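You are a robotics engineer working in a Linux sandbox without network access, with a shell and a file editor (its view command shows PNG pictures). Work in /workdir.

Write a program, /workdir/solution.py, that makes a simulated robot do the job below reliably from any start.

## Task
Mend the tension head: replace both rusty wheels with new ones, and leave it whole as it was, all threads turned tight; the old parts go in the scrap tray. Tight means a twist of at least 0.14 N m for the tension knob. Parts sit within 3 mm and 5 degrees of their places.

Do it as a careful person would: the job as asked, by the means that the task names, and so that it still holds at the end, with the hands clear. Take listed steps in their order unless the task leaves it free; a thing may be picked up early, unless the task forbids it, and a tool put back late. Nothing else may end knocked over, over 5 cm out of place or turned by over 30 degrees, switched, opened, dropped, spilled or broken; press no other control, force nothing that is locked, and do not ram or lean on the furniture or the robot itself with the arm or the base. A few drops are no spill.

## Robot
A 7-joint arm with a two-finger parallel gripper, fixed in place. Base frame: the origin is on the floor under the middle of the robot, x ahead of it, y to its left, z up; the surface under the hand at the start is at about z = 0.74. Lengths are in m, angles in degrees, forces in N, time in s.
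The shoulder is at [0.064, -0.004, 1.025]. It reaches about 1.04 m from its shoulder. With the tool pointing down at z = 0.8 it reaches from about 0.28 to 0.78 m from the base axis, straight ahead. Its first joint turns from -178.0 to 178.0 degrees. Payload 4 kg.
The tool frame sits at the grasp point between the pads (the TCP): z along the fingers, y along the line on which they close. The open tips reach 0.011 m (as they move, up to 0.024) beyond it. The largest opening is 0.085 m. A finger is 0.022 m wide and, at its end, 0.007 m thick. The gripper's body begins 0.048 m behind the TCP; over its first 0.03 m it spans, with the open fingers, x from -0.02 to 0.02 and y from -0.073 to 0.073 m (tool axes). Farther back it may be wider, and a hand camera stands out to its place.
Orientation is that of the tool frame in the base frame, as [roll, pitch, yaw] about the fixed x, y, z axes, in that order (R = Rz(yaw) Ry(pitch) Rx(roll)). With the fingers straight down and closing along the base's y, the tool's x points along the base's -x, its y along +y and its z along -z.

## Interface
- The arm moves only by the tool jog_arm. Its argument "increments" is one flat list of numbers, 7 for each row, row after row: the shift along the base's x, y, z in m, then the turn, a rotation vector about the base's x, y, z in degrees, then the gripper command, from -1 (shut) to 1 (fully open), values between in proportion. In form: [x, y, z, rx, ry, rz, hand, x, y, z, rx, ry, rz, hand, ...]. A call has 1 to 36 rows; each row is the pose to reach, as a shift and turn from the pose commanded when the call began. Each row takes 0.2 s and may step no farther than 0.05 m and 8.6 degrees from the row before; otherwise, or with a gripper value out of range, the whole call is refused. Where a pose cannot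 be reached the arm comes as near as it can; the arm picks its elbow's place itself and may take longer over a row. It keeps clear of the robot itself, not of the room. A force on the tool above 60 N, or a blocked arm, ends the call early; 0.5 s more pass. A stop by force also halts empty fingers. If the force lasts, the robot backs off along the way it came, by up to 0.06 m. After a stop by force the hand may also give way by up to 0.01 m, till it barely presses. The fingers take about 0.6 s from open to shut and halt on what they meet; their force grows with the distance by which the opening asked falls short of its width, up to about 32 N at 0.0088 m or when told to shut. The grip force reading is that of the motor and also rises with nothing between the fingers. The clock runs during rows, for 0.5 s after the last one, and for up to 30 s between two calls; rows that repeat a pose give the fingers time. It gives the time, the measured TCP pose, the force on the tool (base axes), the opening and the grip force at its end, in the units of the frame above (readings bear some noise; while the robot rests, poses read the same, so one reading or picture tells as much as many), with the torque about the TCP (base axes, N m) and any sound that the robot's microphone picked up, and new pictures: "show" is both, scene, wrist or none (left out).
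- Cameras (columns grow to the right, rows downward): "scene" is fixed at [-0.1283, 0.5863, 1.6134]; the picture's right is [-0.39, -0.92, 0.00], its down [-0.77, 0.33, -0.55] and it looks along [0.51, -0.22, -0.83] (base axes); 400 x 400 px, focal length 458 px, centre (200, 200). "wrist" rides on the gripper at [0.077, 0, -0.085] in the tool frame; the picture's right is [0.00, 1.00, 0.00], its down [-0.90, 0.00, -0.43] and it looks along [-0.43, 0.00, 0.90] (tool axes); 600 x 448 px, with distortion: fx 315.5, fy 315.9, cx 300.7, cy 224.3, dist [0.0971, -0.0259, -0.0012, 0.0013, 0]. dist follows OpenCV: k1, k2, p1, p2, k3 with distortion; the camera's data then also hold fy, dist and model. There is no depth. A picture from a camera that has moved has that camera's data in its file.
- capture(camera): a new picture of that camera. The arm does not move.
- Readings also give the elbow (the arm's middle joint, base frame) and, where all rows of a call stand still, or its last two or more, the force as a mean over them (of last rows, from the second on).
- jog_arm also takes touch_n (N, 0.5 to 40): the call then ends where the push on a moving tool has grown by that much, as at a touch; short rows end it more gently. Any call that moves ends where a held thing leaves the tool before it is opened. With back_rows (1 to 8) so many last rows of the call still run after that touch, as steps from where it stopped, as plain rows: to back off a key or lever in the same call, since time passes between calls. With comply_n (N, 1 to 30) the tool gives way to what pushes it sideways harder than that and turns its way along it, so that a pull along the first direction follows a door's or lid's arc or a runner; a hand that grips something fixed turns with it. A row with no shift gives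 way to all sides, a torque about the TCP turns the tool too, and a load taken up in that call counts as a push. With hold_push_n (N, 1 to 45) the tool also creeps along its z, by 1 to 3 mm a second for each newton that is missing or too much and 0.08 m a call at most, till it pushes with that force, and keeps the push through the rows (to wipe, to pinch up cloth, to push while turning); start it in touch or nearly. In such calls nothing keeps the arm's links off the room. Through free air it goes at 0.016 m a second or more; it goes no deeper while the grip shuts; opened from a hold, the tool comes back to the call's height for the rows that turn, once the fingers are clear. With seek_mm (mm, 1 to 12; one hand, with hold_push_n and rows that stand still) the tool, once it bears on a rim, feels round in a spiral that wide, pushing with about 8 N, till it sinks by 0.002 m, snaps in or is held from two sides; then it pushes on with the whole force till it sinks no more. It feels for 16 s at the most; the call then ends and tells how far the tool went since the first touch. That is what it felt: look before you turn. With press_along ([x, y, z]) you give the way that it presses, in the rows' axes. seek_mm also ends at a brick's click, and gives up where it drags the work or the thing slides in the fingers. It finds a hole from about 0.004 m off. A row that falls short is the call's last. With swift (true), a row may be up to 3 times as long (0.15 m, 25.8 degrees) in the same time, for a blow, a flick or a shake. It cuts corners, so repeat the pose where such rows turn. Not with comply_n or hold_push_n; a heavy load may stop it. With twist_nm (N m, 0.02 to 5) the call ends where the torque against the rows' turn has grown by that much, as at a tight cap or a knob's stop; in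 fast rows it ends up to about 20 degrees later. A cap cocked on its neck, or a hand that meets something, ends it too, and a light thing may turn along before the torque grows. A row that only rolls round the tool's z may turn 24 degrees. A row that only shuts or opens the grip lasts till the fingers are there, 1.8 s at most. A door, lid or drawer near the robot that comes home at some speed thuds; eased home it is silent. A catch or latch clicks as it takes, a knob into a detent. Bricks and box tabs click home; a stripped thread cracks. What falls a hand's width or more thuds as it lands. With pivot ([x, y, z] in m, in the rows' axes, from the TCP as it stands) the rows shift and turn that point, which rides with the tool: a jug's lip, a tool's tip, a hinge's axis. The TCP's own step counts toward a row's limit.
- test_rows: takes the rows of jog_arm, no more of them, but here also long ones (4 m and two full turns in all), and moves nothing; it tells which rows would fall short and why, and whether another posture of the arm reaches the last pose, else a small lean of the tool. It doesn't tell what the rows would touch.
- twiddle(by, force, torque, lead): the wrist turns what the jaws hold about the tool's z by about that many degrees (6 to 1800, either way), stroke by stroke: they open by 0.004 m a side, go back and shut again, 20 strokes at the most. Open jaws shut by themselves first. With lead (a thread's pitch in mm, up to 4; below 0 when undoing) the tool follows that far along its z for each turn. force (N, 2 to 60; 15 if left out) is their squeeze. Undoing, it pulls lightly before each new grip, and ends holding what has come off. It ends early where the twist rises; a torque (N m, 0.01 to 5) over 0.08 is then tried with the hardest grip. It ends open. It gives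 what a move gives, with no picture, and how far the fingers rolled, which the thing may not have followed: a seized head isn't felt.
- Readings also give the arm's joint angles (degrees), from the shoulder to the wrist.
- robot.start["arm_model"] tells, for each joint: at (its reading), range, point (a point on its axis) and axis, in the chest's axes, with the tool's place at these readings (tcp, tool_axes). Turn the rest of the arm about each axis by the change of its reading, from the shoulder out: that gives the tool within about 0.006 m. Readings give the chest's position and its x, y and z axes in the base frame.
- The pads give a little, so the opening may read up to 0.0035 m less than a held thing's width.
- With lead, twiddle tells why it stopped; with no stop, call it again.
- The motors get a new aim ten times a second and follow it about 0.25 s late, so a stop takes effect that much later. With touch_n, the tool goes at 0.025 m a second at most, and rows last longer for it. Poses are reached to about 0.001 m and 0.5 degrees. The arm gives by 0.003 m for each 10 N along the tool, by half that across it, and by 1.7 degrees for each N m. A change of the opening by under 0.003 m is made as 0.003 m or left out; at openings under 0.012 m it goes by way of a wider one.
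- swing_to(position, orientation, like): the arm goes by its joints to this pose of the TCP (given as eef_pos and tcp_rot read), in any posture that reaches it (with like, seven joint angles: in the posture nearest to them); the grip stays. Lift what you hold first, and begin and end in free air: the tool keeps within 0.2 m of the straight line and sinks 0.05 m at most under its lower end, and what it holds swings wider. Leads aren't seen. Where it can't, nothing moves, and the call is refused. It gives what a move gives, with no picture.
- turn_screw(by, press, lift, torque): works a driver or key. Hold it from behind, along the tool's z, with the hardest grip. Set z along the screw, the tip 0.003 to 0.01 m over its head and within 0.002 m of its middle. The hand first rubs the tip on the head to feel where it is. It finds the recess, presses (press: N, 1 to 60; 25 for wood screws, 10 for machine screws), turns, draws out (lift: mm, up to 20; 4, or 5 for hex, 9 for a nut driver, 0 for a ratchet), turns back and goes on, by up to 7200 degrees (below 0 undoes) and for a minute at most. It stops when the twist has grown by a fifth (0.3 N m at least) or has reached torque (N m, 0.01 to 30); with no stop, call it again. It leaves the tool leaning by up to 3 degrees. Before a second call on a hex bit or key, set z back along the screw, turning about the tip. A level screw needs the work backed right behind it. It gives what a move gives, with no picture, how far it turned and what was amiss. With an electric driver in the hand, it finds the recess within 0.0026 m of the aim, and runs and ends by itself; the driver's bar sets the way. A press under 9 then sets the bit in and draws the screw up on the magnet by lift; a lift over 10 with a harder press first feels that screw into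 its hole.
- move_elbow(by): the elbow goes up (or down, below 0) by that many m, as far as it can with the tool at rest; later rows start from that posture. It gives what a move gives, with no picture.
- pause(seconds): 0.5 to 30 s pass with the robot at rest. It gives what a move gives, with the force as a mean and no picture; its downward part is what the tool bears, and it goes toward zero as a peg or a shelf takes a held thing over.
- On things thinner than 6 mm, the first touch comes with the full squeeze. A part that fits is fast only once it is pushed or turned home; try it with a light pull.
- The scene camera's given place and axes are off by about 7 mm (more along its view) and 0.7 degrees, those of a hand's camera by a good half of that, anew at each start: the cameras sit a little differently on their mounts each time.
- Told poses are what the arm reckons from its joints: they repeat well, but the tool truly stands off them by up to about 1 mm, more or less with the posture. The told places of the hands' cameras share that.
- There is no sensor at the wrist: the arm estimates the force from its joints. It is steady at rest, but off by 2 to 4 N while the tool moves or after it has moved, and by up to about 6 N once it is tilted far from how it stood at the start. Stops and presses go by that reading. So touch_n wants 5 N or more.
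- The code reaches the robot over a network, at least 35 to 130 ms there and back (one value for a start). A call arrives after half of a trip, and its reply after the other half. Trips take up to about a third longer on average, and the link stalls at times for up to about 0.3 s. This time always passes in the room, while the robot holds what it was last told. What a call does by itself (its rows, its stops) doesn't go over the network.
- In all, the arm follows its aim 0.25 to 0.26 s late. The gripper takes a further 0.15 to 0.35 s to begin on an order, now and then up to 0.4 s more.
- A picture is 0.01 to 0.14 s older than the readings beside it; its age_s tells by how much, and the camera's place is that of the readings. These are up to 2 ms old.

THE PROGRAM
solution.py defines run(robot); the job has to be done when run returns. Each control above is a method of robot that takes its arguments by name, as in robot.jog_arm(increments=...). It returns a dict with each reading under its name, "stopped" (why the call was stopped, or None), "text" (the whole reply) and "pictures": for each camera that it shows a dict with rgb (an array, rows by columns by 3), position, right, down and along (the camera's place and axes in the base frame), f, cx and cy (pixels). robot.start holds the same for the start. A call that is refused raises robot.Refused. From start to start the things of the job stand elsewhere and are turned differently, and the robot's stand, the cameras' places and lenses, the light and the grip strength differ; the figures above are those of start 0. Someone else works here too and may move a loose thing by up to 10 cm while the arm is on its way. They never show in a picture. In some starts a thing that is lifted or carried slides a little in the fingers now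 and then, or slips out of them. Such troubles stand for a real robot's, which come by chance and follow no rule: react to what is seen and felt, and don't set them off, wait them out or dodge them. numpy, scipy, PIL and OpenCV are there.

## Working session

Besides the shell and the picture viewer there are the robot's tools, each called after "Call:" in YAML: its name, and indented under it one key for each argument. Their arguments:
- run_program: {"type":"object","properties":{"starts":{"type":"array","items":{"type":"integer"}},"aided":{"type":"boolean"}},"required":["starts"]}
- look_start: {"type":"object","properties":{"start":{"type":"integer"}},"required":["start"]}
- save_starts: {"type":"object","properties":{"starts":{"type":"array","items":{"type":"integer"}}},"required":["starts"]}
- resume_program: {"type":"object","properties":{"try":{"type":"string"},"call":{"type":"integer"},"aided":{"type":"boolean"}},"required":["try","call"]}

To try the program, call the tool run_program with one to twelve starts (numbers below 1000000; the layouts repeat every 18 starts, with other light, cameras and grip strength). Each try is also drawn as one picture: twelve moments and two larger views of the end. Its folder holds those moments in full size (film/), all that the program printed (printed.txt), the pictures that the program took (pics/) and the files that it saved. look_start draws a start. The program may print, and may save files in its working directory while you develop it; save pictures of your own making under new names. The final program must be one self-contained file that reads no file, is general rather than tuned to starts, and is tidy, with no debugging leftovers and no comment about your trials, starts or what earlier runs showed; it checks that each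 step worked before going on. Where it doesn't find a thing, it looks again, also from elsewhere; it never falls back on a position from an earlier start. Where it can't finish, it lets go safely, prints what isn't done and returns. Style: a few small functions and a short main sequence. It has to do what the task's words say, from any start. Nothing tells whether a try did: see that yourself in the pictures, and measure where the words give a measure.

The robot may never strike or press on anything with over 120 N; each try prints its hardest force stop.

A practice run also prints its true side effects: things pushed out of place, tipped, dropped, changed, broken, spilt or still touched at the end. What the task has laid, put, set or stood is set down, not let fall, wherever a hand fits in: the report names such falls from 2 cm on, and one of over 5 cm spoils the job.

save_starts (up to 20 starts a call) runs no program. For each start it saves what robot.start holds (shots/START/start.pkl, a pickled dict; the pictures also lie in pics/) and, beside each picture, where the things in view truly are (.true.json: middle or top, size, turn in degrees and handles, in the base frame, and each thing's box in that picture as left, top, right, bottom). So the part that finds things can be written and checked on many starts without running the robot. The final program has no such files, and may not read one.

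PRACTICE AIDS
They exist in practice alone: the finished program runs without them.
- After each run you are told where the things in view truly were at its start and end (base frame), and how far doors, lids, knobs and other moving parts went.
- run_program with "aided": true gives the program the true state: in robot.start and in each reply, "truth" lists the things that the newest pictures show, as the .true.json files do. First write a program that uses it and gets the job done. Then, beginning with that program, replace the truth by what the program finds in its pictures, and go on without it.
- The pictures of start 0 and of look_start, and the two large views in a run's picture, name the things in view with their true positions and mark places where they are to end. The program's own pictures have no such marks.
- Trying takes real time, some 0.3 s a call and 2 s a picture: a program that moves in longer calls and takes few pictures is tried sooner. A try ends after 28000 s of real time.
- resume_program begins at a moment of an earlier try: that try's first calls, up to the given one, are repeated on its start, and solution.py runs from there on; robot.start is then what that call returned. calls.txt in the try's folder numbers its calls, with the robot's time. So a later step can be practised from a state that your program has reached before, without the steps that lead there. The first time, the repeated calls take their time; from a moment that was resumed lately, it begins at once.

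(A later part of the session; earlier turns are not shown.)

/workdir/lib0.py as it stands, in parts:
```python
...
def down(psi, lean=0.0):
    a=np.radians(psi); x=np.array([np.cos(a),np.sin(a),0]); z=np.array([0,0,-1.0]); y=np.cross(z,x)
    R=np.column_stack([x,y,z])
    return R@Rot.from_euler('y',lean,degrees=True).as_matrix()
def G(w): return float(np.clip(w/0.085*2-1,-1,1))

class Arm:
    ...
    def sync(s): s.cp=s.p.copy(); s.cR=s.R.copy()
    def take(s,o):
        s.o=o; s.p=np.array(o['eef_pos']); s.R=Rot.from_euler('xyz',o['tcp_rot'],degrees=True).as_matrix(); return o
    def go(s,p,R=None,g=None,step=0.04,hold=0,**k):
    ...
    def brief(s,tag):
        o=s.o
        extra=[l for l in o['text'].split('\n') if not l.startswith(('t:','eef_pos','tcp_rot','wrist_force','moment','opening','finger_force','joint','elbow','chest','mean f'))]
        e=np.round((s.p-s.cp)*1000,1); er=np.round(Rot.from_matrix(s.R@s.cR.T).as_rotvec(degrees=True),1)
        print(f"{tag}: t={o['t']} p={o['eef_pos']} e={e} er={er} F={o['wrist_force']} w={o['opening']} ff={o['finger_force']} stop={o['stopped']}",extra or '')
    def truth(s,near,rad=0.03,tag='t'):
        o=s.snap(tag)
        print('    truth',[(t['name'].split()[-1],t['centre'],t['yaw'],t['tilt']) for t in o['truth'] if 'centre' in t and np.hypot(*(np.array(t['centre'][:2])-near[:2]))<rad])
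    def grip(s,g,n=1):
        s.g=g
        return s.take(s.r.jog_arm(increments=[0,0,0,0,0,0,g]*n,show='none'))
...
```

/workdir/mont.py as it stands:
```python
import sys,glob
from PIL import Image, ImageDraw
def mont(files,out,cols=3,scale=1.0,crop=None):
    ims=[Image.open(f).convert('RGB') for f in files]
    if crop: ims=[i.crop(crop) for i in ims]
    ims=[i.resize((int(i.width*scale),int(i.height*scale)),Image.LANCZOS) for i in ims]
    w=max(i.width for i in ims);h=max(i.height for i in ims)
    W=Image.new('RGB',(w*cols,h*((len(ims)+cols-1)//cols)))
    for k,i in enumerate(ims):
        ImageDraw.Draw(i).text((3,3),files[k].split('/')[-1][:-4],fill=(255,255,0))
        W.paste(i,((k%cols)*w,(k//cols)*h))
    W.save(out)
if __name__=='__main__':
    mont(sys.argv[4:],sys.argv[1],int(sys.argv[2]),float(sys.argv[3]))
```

```bash
cd /workdir; cut -c1-170 runs/005_start0/printed.txt | head -32; ls runs/005_start0/pics/*wrist.png | wc -l;  python3 - <<'E'
import glob,sys
sys.path.insert(0,'.')
from mont import mont
f=sorted(glob.glob('runs/005_start0/pics/0*wrist.png'))
f=[x for x in f if int(x.split('/')[-1][:3])>=28]
mont(f[:-2],'m.png',5,1.5,(180,130,420,380))
mont(f[-2:],'m2.png',2,1.6)
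E
```

```text
up: t=264.2 p=[0.3308, 0.4755, 0.8903] e=[-0.1  0.3  0.3] er=[-0.2  0.1 -0.2] F=[-1.0, -0.5, -1.2] w=0.0255 ff=31.6 stop=None 
    truth [('disc', [0.331, 0.475, 0.803], -45.0, 0), ('barrel', [0.331, 0.475, 0.818], -45.0, 0), ('knob', [0.331, 0.475, 0.87], -45.0, 2)]
up: t=265.1 p=[0.3306, 0.4757, 0.8901] e=[-0.3  0.5  0.1] er=[-0.2  0.1 -0.1] F=[-1.0, -0.5, -1.0] w=0.0255 ff=32.1 stop=None 
up: t=266.8 p=[0.3306, 0.4757, 0.8902] e=[-0.3  0.5  0.2] er=[-0.2  0.1 -0.1] F=[-1.0, -0.5, -1.0] w=0.0255 ff=31.9 stop=None 
overpark: t=268.0 p=[0.2607, 0.4038, 0.9005] e=[ 0.5 -0.7  0.5] er=[-0.1  0.  -0.1] F=[0.0, 1.1, 0.9] w=0.0255 ff=31.9 stop=None 
low: t=269.2 p=[0.2596, 0.4044, 0.7801] e=[-0.6 -0.1  0.1] er=[-0.2  0.1 -0.1] F=[-1.1, -0.6, -0.1] w=0.0255 ff=31.7 stop=None 
touch: t=271.4 p=[0.26, 0.4053, 0.7707] e=[0. 0. 0.] er=[0. 0. 0.] F=[-1.1, -0.2, 0.7] w=0.0255 ff=31.5 stop=stopped in row 8: the force on the tool changed by as much as
    truth [('knob', [0.26, 0.405, 0.75], -45.0, 1)]
    truth [('knob', [0.26, 0.405, 0.75], -45.0, 0)]
over: t=275.9 p=[0.3306, 0.4749, 0.8989] e=[-0.3 -0.3 -1.1] er=[ 0.1  0.1 -0.1] F=[-0.6, -1.4, 1.1] w=0.0501 ff=0.1 stop=None 
over: t=277.3 p=[0.3315, 0.4745, 0.8693] e=[ 0.6 -0.7 -0.7] er=[ 0.1 -0.1 -0.1] F=[-1.1, -1.4, 1.0] w=0.0501 ff=0.0 stop=None 
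    truth [('disc', [0.331, 0.475, 0.803], -45.0, 0), ('barrel', [0.331, 0.475, 0.818], -45.0, 0)]
at: t=278.7 p=[0.3309, 0.4744, 0.835] e=[-0.  -0.8 -0.5] er=[ 0.1 -0.1 -0.1] F=[-0.7, -0.2, 0.8] w=0.0501 ff=0.1 stop=None 
shut: t=280.4 p=[0.3309, 0.4743, 0.8351] e=[-0.  -0.9 -0.4] er=[ 0.1 -0.1 -0.1] F=[-0.7, -0.2, 0.9] w=0.0189 ff=31.9 stop=None 
    truth [('disc', [0.331, 0.475, 0.803], -45.0, 0), ('barrel', [0.331, 0.475, 0.818], -45.0, 0)]
up: t=283.2 p=[0.331, 0.4743, 0.8861] e=[ 0.1 -0.9  0.6] er=[ 0.1 -0.1 -0.1] F=[-1.0, -0.2, -0.4] w=0.0189 ff=32.3 stop=None 
    truth [('disc', [0.331, 0.475, 0.803], -45.0, 0), ('barrel', [0.331, 0.475, 0.869], -45.0, 0)]
overpark: t=285.1 p=[0.3026, 0.3611, 0.9004] e=[-0.  -0.9  0.4] er=[ 0.3 -0.1 -0.1] F=[-0.8, -1.5, 0.6] w=0.0189 ff=32.1 stop=None 
low: t=286.6 p=[0.3021, 0.3609, 0.7789] e=[-0.5 -1.1 -0.6] er=[ 0.1 -0.1 -0.1] F=[-1.3, -0.8, 0.9] w=0.0189 ff=31.3 stop=None 
touch: t=289.2 p=[0.3026, 0.3615, 0.7668] e=[0. 0. 0.] er=[0. 0. 0.] F=[-0.1, 0.2, 1.8] w=0.0189 ff=31.9 stop=stopped in row 10: the force on the tool changed by as much 
    truth [('barrel', [0.303, 0.362, 0.75], -45.0, 0)]
    truth [('barrel', [0.303, 0.362, 0.75], -45.0, 0)]
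over: t=294.3 p=[0.331, 0.4753, 0.8995] e=[ 0.1  0.1 -0.5] er=[-0.1  0.1 -0.1] F=[-1.0, -0.4, 0.3] w=0.0501 ff=0.1 stop=None 
over: t=295.6 p=[0.3311, 0.4748, 0.8697] e=[ 0.2 -0.4 -0.3] er=[ 0.1  0.1 -0.1] F=[0.7, -1.4, 1.8] w=0.0501 ff=0.1 stop=None 
    truth [('disc', [0.331, 0.475, 0.803], -45.0, 0)]
at: t=297.3 p=[0.3312, 0.4747, 0.8232] e=[ 0.3 -0.5  0.2] er=[ 0.1  0.1 -0.1] F=[-0.1, -0.6, 1.6] w=0.0501 ff=0.1 stop=None 
shut: t=298.5 p=[0.3312, 0.4749, 0.8227] e=[ 0.3 -0.3 -0.3] er=[ 0.1  0.1 -0.1] F=[-0.2, -0.7, 0.7] w=0.0264 ff=31.8 stop=None 
    truth [('disc', [0.331, 0.475, 0.803], -45.0, 0)]
up: t=301.3 p=[0.3308, 0.4751, 0.873] e=[-0.1 -0.1  0. ] er=[0.1 0.1 0. ] F=[-0.2, -1.1, -0.7] w=0.0264 ff=31.5 stop=None 
    truth [('disc', [0.331, 0.475, 0.854], -45.0, 0)]
overpark: t=303.5 p=[0.3445, 0.319, 0.9003] e=[-0.6 -0.6  0.3] er=[ 0.2  0.1 -0.1] F=[-1.2, -0.2, 1.2] w=0.0264 ff=31.4 stop=None 
low: t=304.8 p=[0.3446, 0.32, 0.7765] e=[-0.5  0.4 -0.5] er=[ 0.1 -0.  -0. ] F=[-0.4, -1.1, 1.3] w=0.0264 ff=32.1 stop=None 
21
```

View /workdir/m.png

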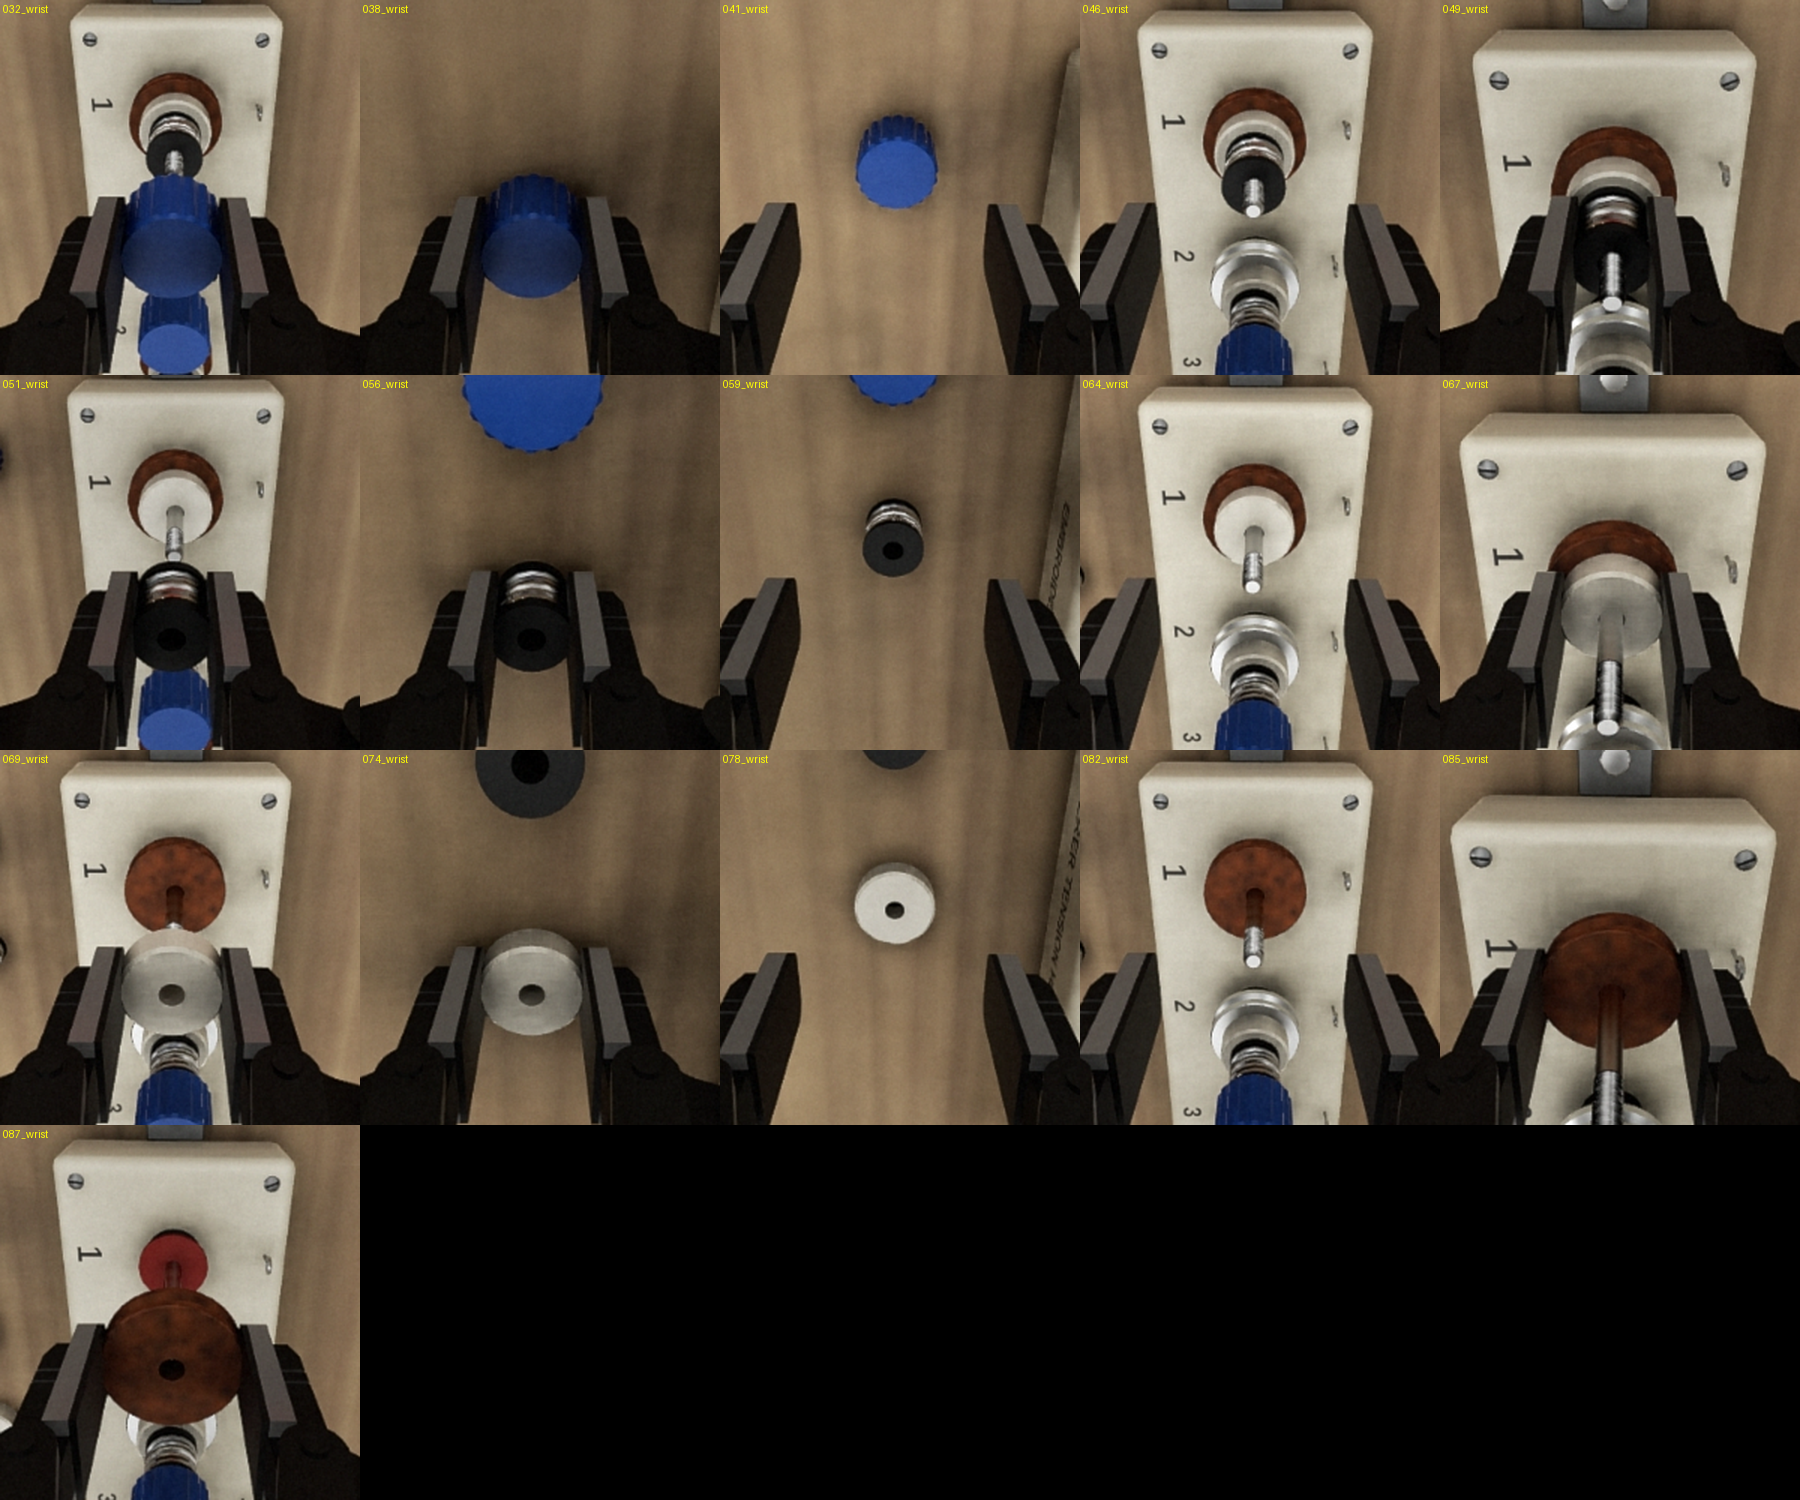

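View /workdir/m2.png

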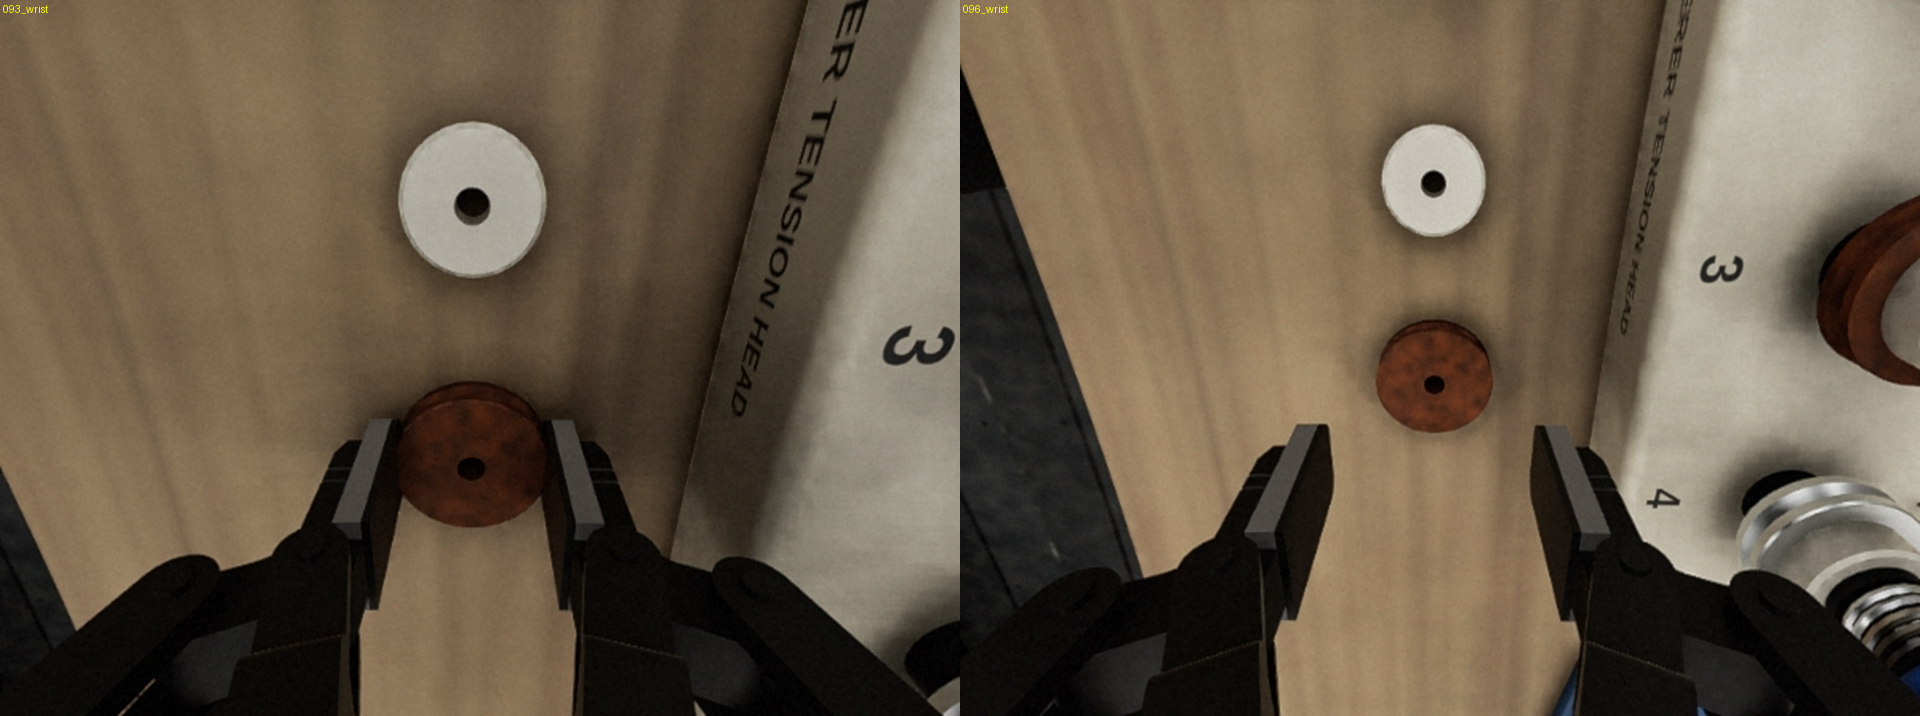

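```bash
cd /workdir; python3 mont.py m.png 3 1.1 runs/005_start0/pics/1*wrist.png; tail -5 runs/005_start0/calls.txt
```

```text
91 340.2 s jog_arm
92 340.3 s capture
93 341.5 s jog_arm
94 342.9 s jog_arm
95 342.9 s capture
```

View /workdir/m.png

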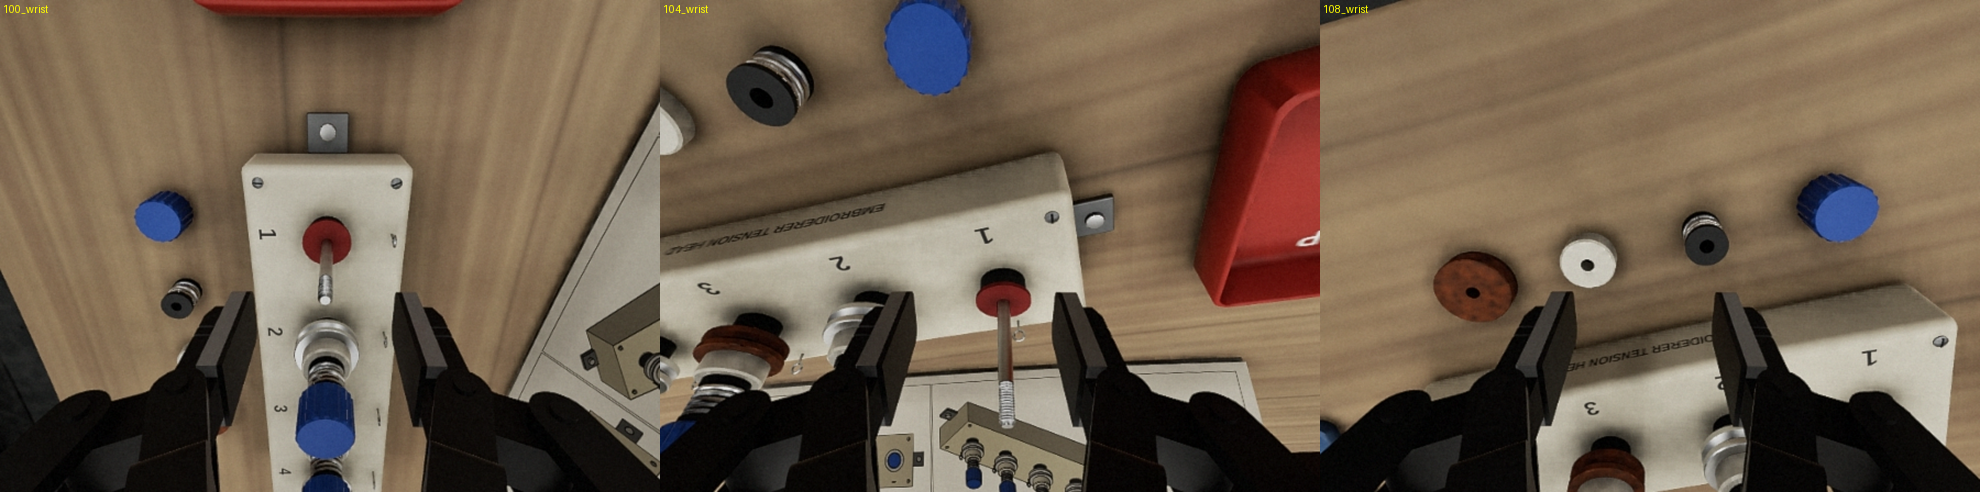

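```bash
cd /workdir; sed -i 's/stop={o\[.stopped.\]}",extra or ..)/stop={str(o["stopped"])[:60]}",[x for x in extra if not x.startswith("stopped")] or "")/' lib0.py; cat lib0.py > solution.py; cat >> solution.py <<'E'

def run(robot):
    a=Arm(robot); a.g=G(0.05)
    k=n*0.57-u*0.102
    R=down(135)
    s=np.array([0.3449,0.3197,0])
    a.go(s+Z*0.9,down(210)); a.go(s+Z*0.9,R); a.go(s+Z*0.79,R); a.go(s+Z*0.7655,R,step=0.005); a.brief('at')
    a.grip(-1); a.brief('shut'); a.go(s+Z*0.9,R)
    a.go(k+Z*0.9,R); a.go(k+Z*0.873,R,step=0.01); a.brief('over'); a.truth(k)
    for d in ([0,0],[1,0],[2,0],[3,0],[-1,0],[-2,0],[-3,0],[0,1],[0,2],[0,3],[0,-1],[0,-2],[0,-3]):
        q=k+(u*d[0]+n*d[1])/1000
        a.go(q+Z*0.873,R,step=0.005); 
        a.go(q+Z*0.850,R,step=0.002,touch_n=5)
        e=a.p-k
        print(d,'real',round(e@u*1000,1),round(e@n*1000,1),'z',a.p[2],a.o['wrist_force'],str(a.o['stopped'])[:20])
        a.go(q+Z*0.873,R,step=0.005)
    a.truth(k)
    for d in ([3,0],[0,-3],[-2.5,2.5]):
        q=k+(u*d[0]+n*d[1])/1000
        a.go(q+Z*0.873,R,step=0.005); 
        a.go(q+Z*0.850,R,step=0.002,touch_n=5); a.brief('touch')
        a.take(robot.jog_arm(increments=[0,0,0,0,0,0,-1]*3,hold_push_n=8,seek_mm=5,show='none')); a.brief('seek'); print(a.o['text']); a.sync()
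        a.truth(k)
        a.go(a.p*[1,1,0]+Z*0.873,R,step=0.005)
E
```

```text
(no output)
```

Call:
resume_program:
  try: "005_start0"
  call: 95
  aided: true

```text
start 0: the program ran to its end; ended at 455 s after 64 calls; force stops 0; side effects: tension disc0 is still touched; picture: runs/006_start0/film.png
truly, at the start (base frame, m): tension wheel middle [0.588, 0.211, 0.749], turned -148.0 degrees; pressure disc middle [0.331, 0.475, 0.803], turned -45.0 degrees; spring barrel middle [0.331, 0.475, 0.818], turned -45.0 degrees; tension wheel middle [0.379, 0.427, 0.793], turned -45.0 degrees; pressure disc middle [0.379, 0.427, 0.803], turned -45.0 degrees; spring barrel middle [0.379, 0.427, 0.818], turned -45.0 degrees; tension wheel middle [0.631, 0.144, 0.749], turned -148.0 degrees; pressure disc middle [0.427, 0.379, 0.803], turned -45.0 degrees; spring barrel middle [0.427, 0.379, 0.818], turned -45.0 degrees; tension wheel middle [0.475, 0.331, 0.793], turned -45.0 degrees; pressure disc middle [0.475, 0.331, 0.803], turned -45.0 degrees; spring barrel middle [0.475, 0.331, 0.818], turned -45.0 degrees; tension knob middle [0.331, 0.475, 0.838], turned -45.0 degrees; tension knob middle [0.379, 0.427, 0.838], turned -45.0 degrees; tension knob middle [0.427, 0.379, 0.838], turned -45.0 degrees; tension knob middle [0.475, 0.331, 0.838], turned -45.0 degrees
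truly, at the end (base frame, m): tension wheel middle [0.588, 0.211, 0.749], turned -148.0 degrees; pressure disc middle [0.331, 0.475, 0.852], turned -45.0 degrees; spring barrel middle [0.303, 0.362, 0.75], turned -45.0 degrees; tension wheel middle [0.379, 0.427, 0.793], turned -45.0 degrees; pressure disc middle [0.379, 0.427, 0.803], turned -45.0 degrees; spring barrel middle [0.379, 0.427, 0.818], turned -45.0 degrees; tension wheel middle [0.631, 0.144, 0.749], turned -148.0 degrees; pressure disc middle [0.427, 0.379, 0.803], turned -45.0 degrees; spring barrel middle [0.427, 0.379, 0.818], turned -45.0 degrees; tension wheel middle [0.475, 0.331, 0.793], turned -45.0 degrees; pressure disc middle [0.475, 0.331, 0.803], turned -45.0 degrees; spring barrel middle [0.475, 0.331, 0.818], turned -45.0 degrees; tension knob middle [0.26, 0.405, 0.75], turned -45.0 degrees; tension knob middle [0.379, 0.427, 0.838], turned -45.0 degrees; tension knob middle [0.427, 0.379, 0.838], turned -45.0 degrees; tension knob middle [0.475, 0.331, 0.838], turned -45.0 degrees
0.0022, 0.0019, -0.0525]
chest position: [-0.0, 0.0002, 1.0249]
chest axes: [[1.0, 0.0, 0.0], [0.0, 1.0, 0.0], [0.0, 0.0, 1.0]]
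stopped in row 3: it sank and bears again, or is held from two sides; the commanded pose is now the measured one
    truth [('disc', [0.331, 0.476, 0.793], -45.0, 1)]
touch: t=431.5 p=[0.3291, 0.4733, 0.8662] e=[0. 0. 0.] er=[0. 0. 0.] F=[-1.4, 0.2, 1.3] w=0.0264 ff=32.2 stop=stopped in row 6: the force on the tool changed by as much a 
seek: t=438.7 p=[0.331, 0.4752, 0.8137] e=[  1.9   1.9 -52.5] er=[0.  0.  0.1] F=[-0.4, -0.7, 0.8] w=0.0264 ff=31.2 stop=stopped in row 3: it sank and bears again, or is held from t ['the tool went since the first touch: [0.002, 0.0019, -0.0525]']
t: 438.7
eef_pos: [0.331, 0.4752, 0.8137]
tcp_rot: [179.9, -0.2, 135.1]
wrist_force: [-0.4, -0.7, 0.8]
mean force: [-0.98, -0.67, 4.28]
moment: [0.17, -0.1, 0.02]
opening: 0.0264
finger_force: 31.2
joint angles: [44.5, 49.4, -28.5, 82.2, 26.1, 54.8, 55.4]
elbow: [0.291, 0.218, 1.301]
joints allow a turn about the tool's z of: [290.0, -140.0]
the tool went since the first touch: [0.002, 0.0019, -0.0525]
chest position: [-0.0, 0.0002, 1.0249]
chest axes: [[1.0, 0.0, 0.0], [0.0, 1.0, 0.0], [0.0, 0.0, 1.0]]
stopped in row 3: it sank and bears again, or is held from two sides; the commanded pose is now the measured one
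    truth [('disc', [0.331, 0.475, 0.793], -45.0, 0)]
touch: t=444.3 p=[0.3305, 0.4786, 0.8661] e=[0. 0. 0.] er=[0. 0. 0.] F=[-0.5, -1.1, 1.4] w=0.0264 ff=31.3 stop=stopped in row 7: the force on the tool changed by as much a 
seek: t=452.4 p=[0.3311, 0.4752, 0.8135] e=[  0.6  -3.4 -52.6] er=[ 0.1  0.1 -0. ] F=[-0.3, -0.6, 0.4] w=0.0264 ff=31.9 stop=stopped in row 3: it sank and bears again, or is held from t ['the tool went since the first touch: [0.0003, -0.0034, -0.0526]']
t: 452.4
eef_pos: [0.3311, 0.4752, 0.8135]
tcp_rot: [179.9, -0.3, 135.1]
wrist_force: [-0.3, -0.6, 0.4]
mean force: [-0.73, -1.02, 4.89]
moment: [0.15, 0.02, -0.08]
opening: 0.0264
finger_force: 31.9
joint angles: [44.4, 49.4, -28.5, 82.3, 26.1, 54.8, 55.5]
elbow: [0.2908, 0.2181, 1.301]
joints allow a turn about the tool's z of: [290.0, -140.0]
the tool went since the first touch: [0.0003, -0.0034, -0.0526]
chest position: [-0.0, 0.0002, 1.0249]
chest axes: [[1.0, 0.0, 0.0], [0.0, 1.0, 0.0], [0.0, 0.0, 1.0]]
stopped in row 3: it sank and bears again, or is held from two sides; the commanded pose is now the measured one
    truth [('disc', [0.331, 0.475, 0.793], -45.0, 0)]
```

```bash
cd /workdir; cut -c1-200 runs/006_start0/printed.txt | head -22
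```

```text
at: t=351.6 p=[0.3446, 0.3201, 0.7658] e=[-0.3  0.4  0.3] er=[ 0.1  0.3 -0.1] F=[-1.2, -0.8, 0.5] w=0.0504 ff=0.3 stop=None 
shut: t=353.5 p=[0.3443, 0.32, 0.7657] e=[-0.6  0.3  0.2] er=[0.1 0.3 0. ] F=[-1.1, -1.0, 0.4] w=0.0264 ff=31.6 stop=None 
over: t=358.8 p=[0.3304, 0.4746, 0.8722] e=[-0.5 -0.6 -0.8] er=[0.1 0.4 0. ] F=[-1.1, -0.1, 0.0] w=0.0264 ff=31.4 stop=None 
    truth [('disc', [0.331, 0.475, 0.851], -45.0, 0)]
[0, 0] real -0.0 0.3 z 0.8489 [0.5, 0.2, 1.6] None
[1, 0] real 0.2 -0.0 z 0.8494 [-1.5, 0.2, 1.1] None
[2, 0] real 0.8 0.3 z 0.8652 [-2.3, -1.0, 1.4] stopped in row 7: th
[3, 0] real 4.0 0.5 z 0.8662 [-1.5, -2.3, 1.2] stopped in row 6: th
[-1, 0] real -0.7 -0.7 z 0.8494 [-1.1, -1.2, 1.0] None
[-2, 0] real -2.2 -0.3 z 0.8655 [0.0, -1.3, 1.2] stopped in row 7: th
[-3, 0] real -3.0 0.1 z 0.8663 [-1.1, -2.4, 1.4] stopped in row 6: th
[0, 1] real -0.2 0.6 z 0.8647 [-0.3, -0.8, 0.4] stopped in row 7: th
[0, 2] real 0.2 1.2 z 0.8653 [-0.9, -1.9, 1.3] stopped in row 7: th
[0, 3] real -0.2 3.5 z 0.8664 [-0.9, -2.3, 1.4] stopped in row 6: th
[0, -1] real -0.0 -0.4 z 0.8508 [-1.8, 0.0, 1.7] None
[0, -2] real -0.2 -0.9 z 0.8523 [-1.1, 1.0, -0.1] stopped in row 12: t
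[0, -3] real 0.5 -3.7 z 0.8664 [-0.3, -0.4, 2.4] stopped in row 7: th
    truth [('disc', [0.329, 0.473, 0.852], -45.0, 0)]
touch: t=417.9 p=[0.3329, 0.4738, 0.8662] e=[0. 0. 0.] er=[0. 0. 0.] F=[-0.6, -0.2, 1.6] w=0.0264 ff=31.6 stop=stopped in row 7: the force on the tool changed by as much a 
seek: t=425.9 p=[0.3307, 0.4756, 0.8137] e=[ -2.2   1.8 -52.5] er=[ 0.2 -0.4 -0. ] F=[-1.2, -1.6, 1.1] w=0.0264 ff=31.9 stop=stopped in row 3: it sank and bears again, or is held from t ['the tool wen
t: 425.9
eef_pos: [0.3307, 0.4756, 0.8137]
```

```bash
cd /workdir; cat lib0.py > solution.py; cat >> solution.py <<'E'

def run(robot):
    a=Arm(robot); a.g=G(0.05)
    k=n*0.57-u*0.102
    R=down(135)
    a.go(a.p*[1,1,0]+Z*0.9); a.go(a.p,R)
    for name,s,gz,foot in (('wheel',[0.3882,0.2766],0.7655,0.788),('disc',[0.3449,0.3197],0.7655,0.798),('barrel',[0.3028,0.3617],0.767,0.808),('knob',[0.26,0.405],0.767,0.834)):
        s=np.array([*s,0])
        a.go(s+Z*0.9,R); a.go(s+Z*0.80,R); a.go(s+Z*gz,R,step=0.005); a.brief('at')
        a.grip(-1); a.brief('shut'); a.go(s+Z*0.9,R)
        a.go(k+Z*0.9,R); a.go(k+Z*(gz-0.74+0.847),R,step=0.01); a.brief('over'); a.truth(k)
        seat=gz-0.74+foot
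        a.go(k+Z*(seat-0.004),R,step=0.003,touch_n=6); a.brief('touch'); print('   above seat',a.p[2]-seat)
        if a.p[2]>seat+0.002:
            a.take(robot.jog_arm(increments=[0,0,0,0,0,0,-1]*3,hold_push_n=8,seek_mm=5,show='none')); a.sync(); a.brief('seek');print('   above seat',a.p[2]-seat)
        a.truth(k)
        if name!='knob':
            a.grip(G(0.05)); a.go(a.p*[1,1,0]+Z*0.9,R,step=0.02)
    for i in range(10):
        a.take(robot.twiddle(by=360,force=20,lead=1.0,torque=0.2)); a.brief('tw'); print(a.o['stopped'],a.o['moment']); a.truth(k)
        if a.o['stopped']: break
    print(a.o['text'])
E
```

```text
(no output)
```

Call:
resume_program:
  try: "005_start0"
  call: 95
  aided: true

```text
start 0: the program ran to its end; ended at 608 s after 60 calls; force stops 0; side effects: none; picture: runs/007_start0/film.png
truly, at the start (base frame, m): tension wheel middle [0.588, 0.211, 0.749], turned -148.0 degrees; pressure disc middle [0.331, 0.475, 0.803], turned -45.0 degrees; spring barrel middle [0.331, 0.475, 0.818], turned -45.0 degrees; tension wheel middle [0.379, 0.427, 0.793], turned -45.0 degrees; pressure disc middle [0.379, 0.427, 0.803], turned -45.0 degrees; spring barrel middle [0.379, 0.427, 0.818], turned -45.0 degrees; tension wheel middle [0.631, 0.144, 0.749], turned -148.0 degrees; pressure disc middle [0.427, 0.379, 0.803], turned -45.0 degrees; spring barrel middle [0.427, 0.379, 0.818], turned -45.0 degrees; tension wheel middle [0.475, 0.331, 0.793], turned -45.0 degrees; pressure disc middle [0.475, 0.331, 0.803], turned -45.0 degrees; spring barrel middle [0.475, 0.331, 0.818], turned -45.0 degrees; tension knob middle [0.331, 0.475, 0.838], turned -45.0 degrees; tension knob middle [0.379, 0.427, 0.838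], turned -45.0 degrees; tension knob middle [0.427, 0.379, 0.838], turned -45.0 degrees; tension knob middle [0.475, 0.331, 0.838], turned -45.0 degrees
truly, at the end (base frame, m): tension wheel middle [0.588, 0.211, 0.749], turned -148.0 degrees; pressure disc middle [0.331, 0.475, 0.803], turned -45.0 degrees; spring barrel middle [0.331, 0.475, 0.818], turned -45.0 degrees; tension wheel middle [0.379, 0.427, 0.793], turned -45.0 degrees; pressure disc middle [0.379, 0.427, 0.803], turned -45.0 degrees; spring barrel middle [0.379, 0.427, 0.818], turned -45.0 degrees; tension wheel middle [0.631, 0.144, 0.749], turned -148.0 degrees; pressure disc middle [0.427, 0.379, 0.803], turned -45.0 degrees; spring barrel middle [0.427, 0.379, 0.818], turned -45.0 degrees; tension wheel middle [0.475, 0.331, 0.793], turned -45.0 degrees; pressure disc middle [0.475, 0.331, 0.803], turned -45.0 degrees; spring barrel middle [0.475, 0.331, 0.818], turned -45.0 degrees; tension knob middle [0.331, 0.475, 0.839], turned -41.0 degrees; tension knob middle [0.379, 0.427, 0.838], turned -45.0 degrees; tension knob middle [0.427, 0.379, 0.838], turned -45.0 degrees; tension knob middle [0.475, 0.331, 0.838], turned -45.0 degrees
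 -45.0, 0)]
tw: t=468.8 p=[0.3308, 0.4752, 0.8596] e=[ 0.4 -0.2 -1.4] er=[  0.4   0.7 179.7] F=[-1.0, -1.1, 1.2] w=0.0387 ff=0.1 stop=None ['fingers rolled: 360.0', 'strokes: 4']
None [0.15, -0.16, -0.05]
    truth [('disc', [0.331, 0.475, 0.803], -45.0, 0), ('barrel', [0.331, 0.475, 0.818], -45.0, 0), ('knob', [0.331, 0.475, 0.842], -46.0, 0), ('wheel', [0.331, 0.475, 0.793], -45.0, 0)]
tw: t=501.8 p=[0.3306, 0.4758, 0.8584] e=[ 0.2  0.4 -2.6] er=[  1.2   1.  179.5] F=[-1.2, -0.3, 0.5] w=0.0387 ff=0.1 stop=None ['fingers rolled: 360.0', 'strokes: 4']
None [0.18, -0.15, -0.06]
    truth [('disc', [0.331, 0.475, 0.803], -45.0, 0), ('barrel', [0.331, 0.475, 0.818], -45.0, 0), ('knob', [0.331, 0.475, 0.841], -46.0, 0), ('wheel', [0.331, 0.475, 0.793], -45.0, 0)]
tw: t=534.6 p=[0.331, 0.4762, 0.8578] e=[ 0.6  0.8 -3.2] er=[  2.3   0.8 179.7] F=[-1.5, -2.0, 0.8] w=0.0387 ff=0.0 stop=None ['fingers rolled: 360.0', 'strokes: 4']
None [0.31, -0.25, -0.13]
    truth [('disc', [0.331, 0.475, 0.803], -45.0, 0), ('barrel', [0.331, 0.475, 0.818], -45.0, 0), ('knob', [0.331, 0.475, 0.84], -46.0, 0), ('wheel', [0.331, 0.475, 0.793], -45.0, 0)]
tw: t=566.9 p=[0.3309, 0.4752, 0.8568] e=[ 0.5 -0.2 -4.2] er=[3.000e+00 1.000e-01 1.797e+02] F=[-1.7, -1.1, 0.4] w=0.0387 ff=0.1 stop=None ['fingers rolled: 360.0', 'strokes: 4']
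None [0.17, -0.16, -0.13]
    truth [('disc', [0.331, 0.475, 0.803], -45.0, 0), ('barrel', [0.331, 0.475, 0.818], -45.0, 0), ('knob', [0.331, 0.475, 0.839], -46.0, 0), ('wheel', [0.331, 0.475, 0.793], -45.0, 0)]
tw: t=608.2 p=[0.3316, 0.4753, 0.8568] e=[ 1.2 -0.1 -4.2] er=[  -1.6    1.4 -113. ] F=[-0.2, -0.4, -0.6] w=0.0396 ff=0.0 stop=the twist at the wrist rose to the torque asked for ['fingers rolled: 325.0', 'strokes: 5']
the twist at the wrist rose to the torque asked for [0.19, -0.04, 0.04]
    truth [('disc', [0.331, 0.475, 0.803], -45.0, 0), ('barrel', [0.331, 0.475, 0.818], -45.0, 0), ('knob', [0.331, 0.475, 0.839], -41.0, 0), ('wheel', [0.331, 0.475, 0.793], -45.0, 0)]
t: 608.2
eef_pos: [0.3316, 0.4753, 0.8568]
tcp_rot: [-179.1, 1.7, 21.9]
wrist_force: [-0.2, -0.4, -0.6]
mean force: [-0.28, -0.28, -0.68]
moment: [0.19, -0.04, 0.04]
opening: 0.0396
finger_force: 0.0
joint angles: [55.9, 43.1, -5.9, 79.3, 2.6, 58.6, -39.7]
elbow: [0.2251, 0.2339, 1.3327]
chest position: [-0.0, 0.0002, 1.0249]
chest axes: [[1.0, 0.0, 0.0], [0.0, 1.0, 0.0], [0.0, 0.0, 1.0]]
fingers rolled: 325.0
strokes: 5
stopped: the twist at the wrist rose to the torque asked for
```

```bash
cd /workdir; cut -c1-230 runs/007_start0/printed.txt | grep -v '^at\|^shut'
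```

```text
over: t=357.5 p=[0.331, 0.4758, 0.8724] e=[ 0.1  0.6 -0.1] er=[0.1 0.1 0.1] F=[-0.7, -0.7, 1.1] w=0.036 ff=31.8 stop=None 
    truth [('wheel', [0.331, 0.476, 0.852], -45.0, 0)]
touch: t=362.7 p=[0.3308, 0.4753, 0.8134] e=[0. 0. 0.] er=[0. 0. 0.] F=[-0.5, 0.0, 1.6] w=0.036 ff=31.5 stop=stopped in row 21: the force on the tool changed by as much  
   above seat -9.999999999998899e-05
    truth [('wheel', [0.331, 0.475, 0.793], -45.0, 0)]
over: t=378.3 p=[0.3312, 0.4757, 0.8724] e=[ 0.3  0.5 -0.1] er=[-0.1  0.2  0. ] F=[-0.6, 0.6, 1.4] w=0.0264 ff=32.0 stop=None 
    truth [('disc', [0.331, 0.476, 0.851], -45.0, 0), ('wheel', [0.331, 0.475, 0.793], -45.0, 0)]
touch: t=382.7 p=[0.3313, 0.4754, 0.8239] e=[0. 0. 0.] er=[0. 0. 0.] F=[-1.7, -1.3, 2.0] w=0.0264 ff=31.9 stop=stopped in row 18: the force on the tool changed by as much  
   above seat 0.00039999999999995595
    truth [('disc', [0.331, 0.475, 0.803], -45.0, 0), ('wheel', [0.331, 0.475, 0.793], -45.0, 0)]
over: t=395.6 p=[0.3302, 0.4752, 0.8737] e=[-0.7  0.  -0.3] er=[-0.   0.1  0. ] F=[-1.2, -2.2, 0.3] w=0.0189 ff=31.4 stop=None 
    truth [('disc', [0.331, 0.475, 0.803], -45.0, 0), ('barrel', [0.33, 0.475, 0.857], -45.0, 0), ('wheel', [0.331, 0.475, 0.793], -45.0, 0)]
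touch: t=399.5 p=[0.3304, 0.4751, 0.835] e=[0. 0. 0.] er=[0. 0. 0.] F=[-1.0, -0.7, 0.9] w=0.0189 ff=32.0 stop=stopped in row 15: the force on the tool changed by as much  
   above seat -1.1102230246251565e-16
    truth [('disc', [0.331, 0.475, 0.803], -45.0, 0), ('barrel', [0.331, 0.475, 0.818], -45.0, 0), ('wheel', [0.331, 0.475, 0.793], -45.0, 0)]
over: t=411.9 p=[0.3308, 0.4755, 0.8738] e=[-0.1  0.3 -0.2] er=[-0.1 -0.2 -0.1] F=[-1.1, -0.8, 1.8] w=0.0255 ff=31.7 stop=None 
    truth [('disc', [0.331, 0.475, 0.803], -45.0, 0), ('barrel', [0.331, 0.475, 0.818], -45.0, 0), ('knob', [0.331, 0.475, 0.857], -45.0, 0), ('wheel', [0.331, 0.475, 0.793], -45.0, 0)]
touch: t=413.7 p=[0.3304, 0.4754, 0.861] e=[0. 0. 0.] er=[0. 0. 0.] F=[-0.1, 0.4, 2.5] w=0.0255 ff=31.5 stop=stopped in row 6: the force on the tool changed by as much a 
   above seat 0.0
    truth [('disc', [0.331, 0.475, 0.803], -45.0, 0), ('barrel', [0.331, 0.475, 0.818], -45.0, 0), ('knob', [0.331, 0.475, 0.844], -45.0, 0), ('wheel', [0.331, 0.475, 0.793], -45.0, 0)]
tw: t=436.1 p=[0.331, 0.475, 0.8602] e=[ 0.6 -0.4 -0.8] er=[1.000e-01 6.000e-01 1.797e+02] F=[-0.5, -0.3, 0.7] w=0.0387 ff=0.0 stop=None ['fingers rolled: 360.0', 'strokes: 3']
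None [0.16, 0.02, -0.01]
    truth [('disc', [0.331, 0.475, 0.803], -45.0, 0), ('barrel', [0.331, 0.475, 0.818], -45.0, 0), ('knob', [0.331, 0.475, 0.843], -45.0, 0), ('wheel', [0.331, 0.475, 0.793], -45.0, 0)]
tw: t=468.8 p=[0.3308, 0.4752, 0.8596] e=[ 0.4 -0.2 -1.4] er=[  0.4   0.7 179.7] F=[-1.0, -1.1, 1.2] w=0.0387 ff=0.1 stop=None ['fingers rolled: 360.0', 'strokes: 4']
None [0.15, -0.16, -0.05]
    truth [('disc', [0.331, 0.475, 0.803], -45.0, 0), ('barrel', [0.331, 0.475, 0.818], -45.0, 0), ('knob', [0.331, 0.475, 0.842], -46.0, 0), ('wheel', [0.331, 0.475, 0.793], -45.0, 0)]
tw: t=501.8 p=[0.3306, 0.4758, 0.8584] e=[ 0.2  0.4 -2.6] er=[  1.2   1.  179.5] F=[-1.2, -0.3, 0.5] w=0.0387 ff=0.1 stop=None ['fingers rolled: 360.0', 'strokes: 4']
None [0.18, -0.15, -0.06]
    truth [('disc', [0.331, 0.475, 0.803], -45.0, 0), ('barrel', [0.331, 0.475, 0.818], -45.0, 0), ('knob', [0.331, 0.475, 0.841], -46.0, 0), ('wheel', [0.331, 0.475, 0.793], -45.0, 0)]
tw: t=534.6 p=[0.331, 0.4762, 0.8578] e=[ 0.6  0.8 -3.2] er=[  2.3   0.8 179.7] F=[-1.5, -2.0, 0.8] w=0.0387 ff=0.0 stop=None ['fingers rolled: 360.0', 'strokes: 4']
None [0.31, -0.25, -0.13]
    truth [('disc', [0.331, 0.475, 0.803], -45.0, 0), ('barrel', [0.331, 0.475, 0.818], -45.0, 0), ('knob', [0.331, 0.475, 0.84], -46.0, 0), ('wheel', [0.331, 0.475, 0.793], -45.0, 0)]
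tw: t=566.9 p=[0.3309, 0.4752, 0.8568] e=[ 0.5 -0.2 -4.2] er=[3.000e+00 1.000e-01 1.797e+02] F=[-1.7, -1.1, 0.4] w=0.0387 ff=0.1 stop=None ['fingers rolled: 360.0', 'strokes: 4']
None [0.17, -0.16, -0.13]
    truth [('disc', [0.331, 0.475, 0.803], -45.0, 0), ('barrel', [0.331, 0.475, 0.818], -45.0, 0), ('knob', [0.331, 0.475, 0.839], -46.0, 0), ('wheel', [0.331, 0.475, 0.793], -45.0, 0)]
tw: t=608.2 p=[0.3316, 0.4753, 0.8568] e=[ 1.2 -0.1 -4.2] er=[  -1.6    1.4 -113. ] F=[-0.2, -0.4, -0.6] w=0.0396 ff=0.0 stop=the twist at the wrist rose to the torque asked for ['fingers rolled: 325.0', 'strokes: 5']
the twist at the wrist rose to the torque asked for [0.19, -0.04, 0.04]
    truth [('disc', [0.331, 0.475, 0.803], -45.0, 0), ('barrel', [0.331, 0.475, 0.818], -45.0, 0), ('knob', [0.331, 0.475, 0.839], -41.0, 0), ('wheel', [0.331, 0.475, 0.793], -45.0, 0)]
t: 608.2
eef_pos: [0.3316, 0.4753, 0.8568]
tcp_rot: [-179.1, 1.7, 21.9]
wrist_force: [-0.2, -0.4, -0.6]
mean force: [-0.28, -0.28, -0.68]
moment: [0.19, -0.04, 0.04]
opening: 0.0396
finger_force: 0.0
joint angles: [55.9, 43.1, -5.9, 79.3, 2.6, 58.6, -39.7]
elbow: [0.2251, 0.2339, 1.3327]
chest position: [-0.0, 0.0002, 1.0249]
chest axes: [[1.0, 0.0, 0.0], [0.0, 1.0, 0.0], [0.0, 0.0, 1.0]]
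fingers rolled: 325.0
strokes: 5
stopped: the twist at the wrist rose to the torque asked for
```

```bash
cd /workdir; tail -2 runs/007_start0/calls.txt; cat lib0.py > solution.py; cat >> solution.py <<'E'

def run(robot):
    a=Arm(robot); a.g=G(0.042)
    k=n*0.57-u*0.102
    a.go(k+Z*0.856,down(22)); a.go(k+Z*0.856,down(135)); a.brief('at')
    psi=135
    def step(d,tag,truth=True):
        nonlocal psi
        psi-=d
        a.go(a.cp,down(psi),hold=2)
        o=a.o
        y=[(t['yaw'],t['centre'][2]) for t in robot.capture(camera='wrist')['truth'] if t['name']=='tension knob' and np.hypot(*(np.array(t['centre'][:2])-a.p[:2]))<0.01] if truth else ''
        print(tag,psi,o['tcp_rot'][2],'Mz',o['moment'],'w',o['opening'],y,o['stopped'],[l for l in o['text'].split('\n') if 'sound' in l or 'heard' in l or 'crack' in l])
    for i in range(5): step(2,'free',False)
    for i in range(5): step(-2,'free',False)
    a.grip(-1); a.brief('shut')
    for i in range(8): step(1,'tight')
    for i in range(8): step(3,'tight')
    a.grip(G(0.042)); a.go(k+Z*0.9,down(135)); k=k+u*0.068; a.go(k+Z*0.9); a.go(k+Z*0.856,step=0.01); psi=135
    a.grip(-1); a.brief('shut')
    for i in range(10): step(-1,'undo2')
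    for i in range(12): step(1,'redo2')
E
```

```text
154 608.2 s twiddle
155 608.2 s capture
```

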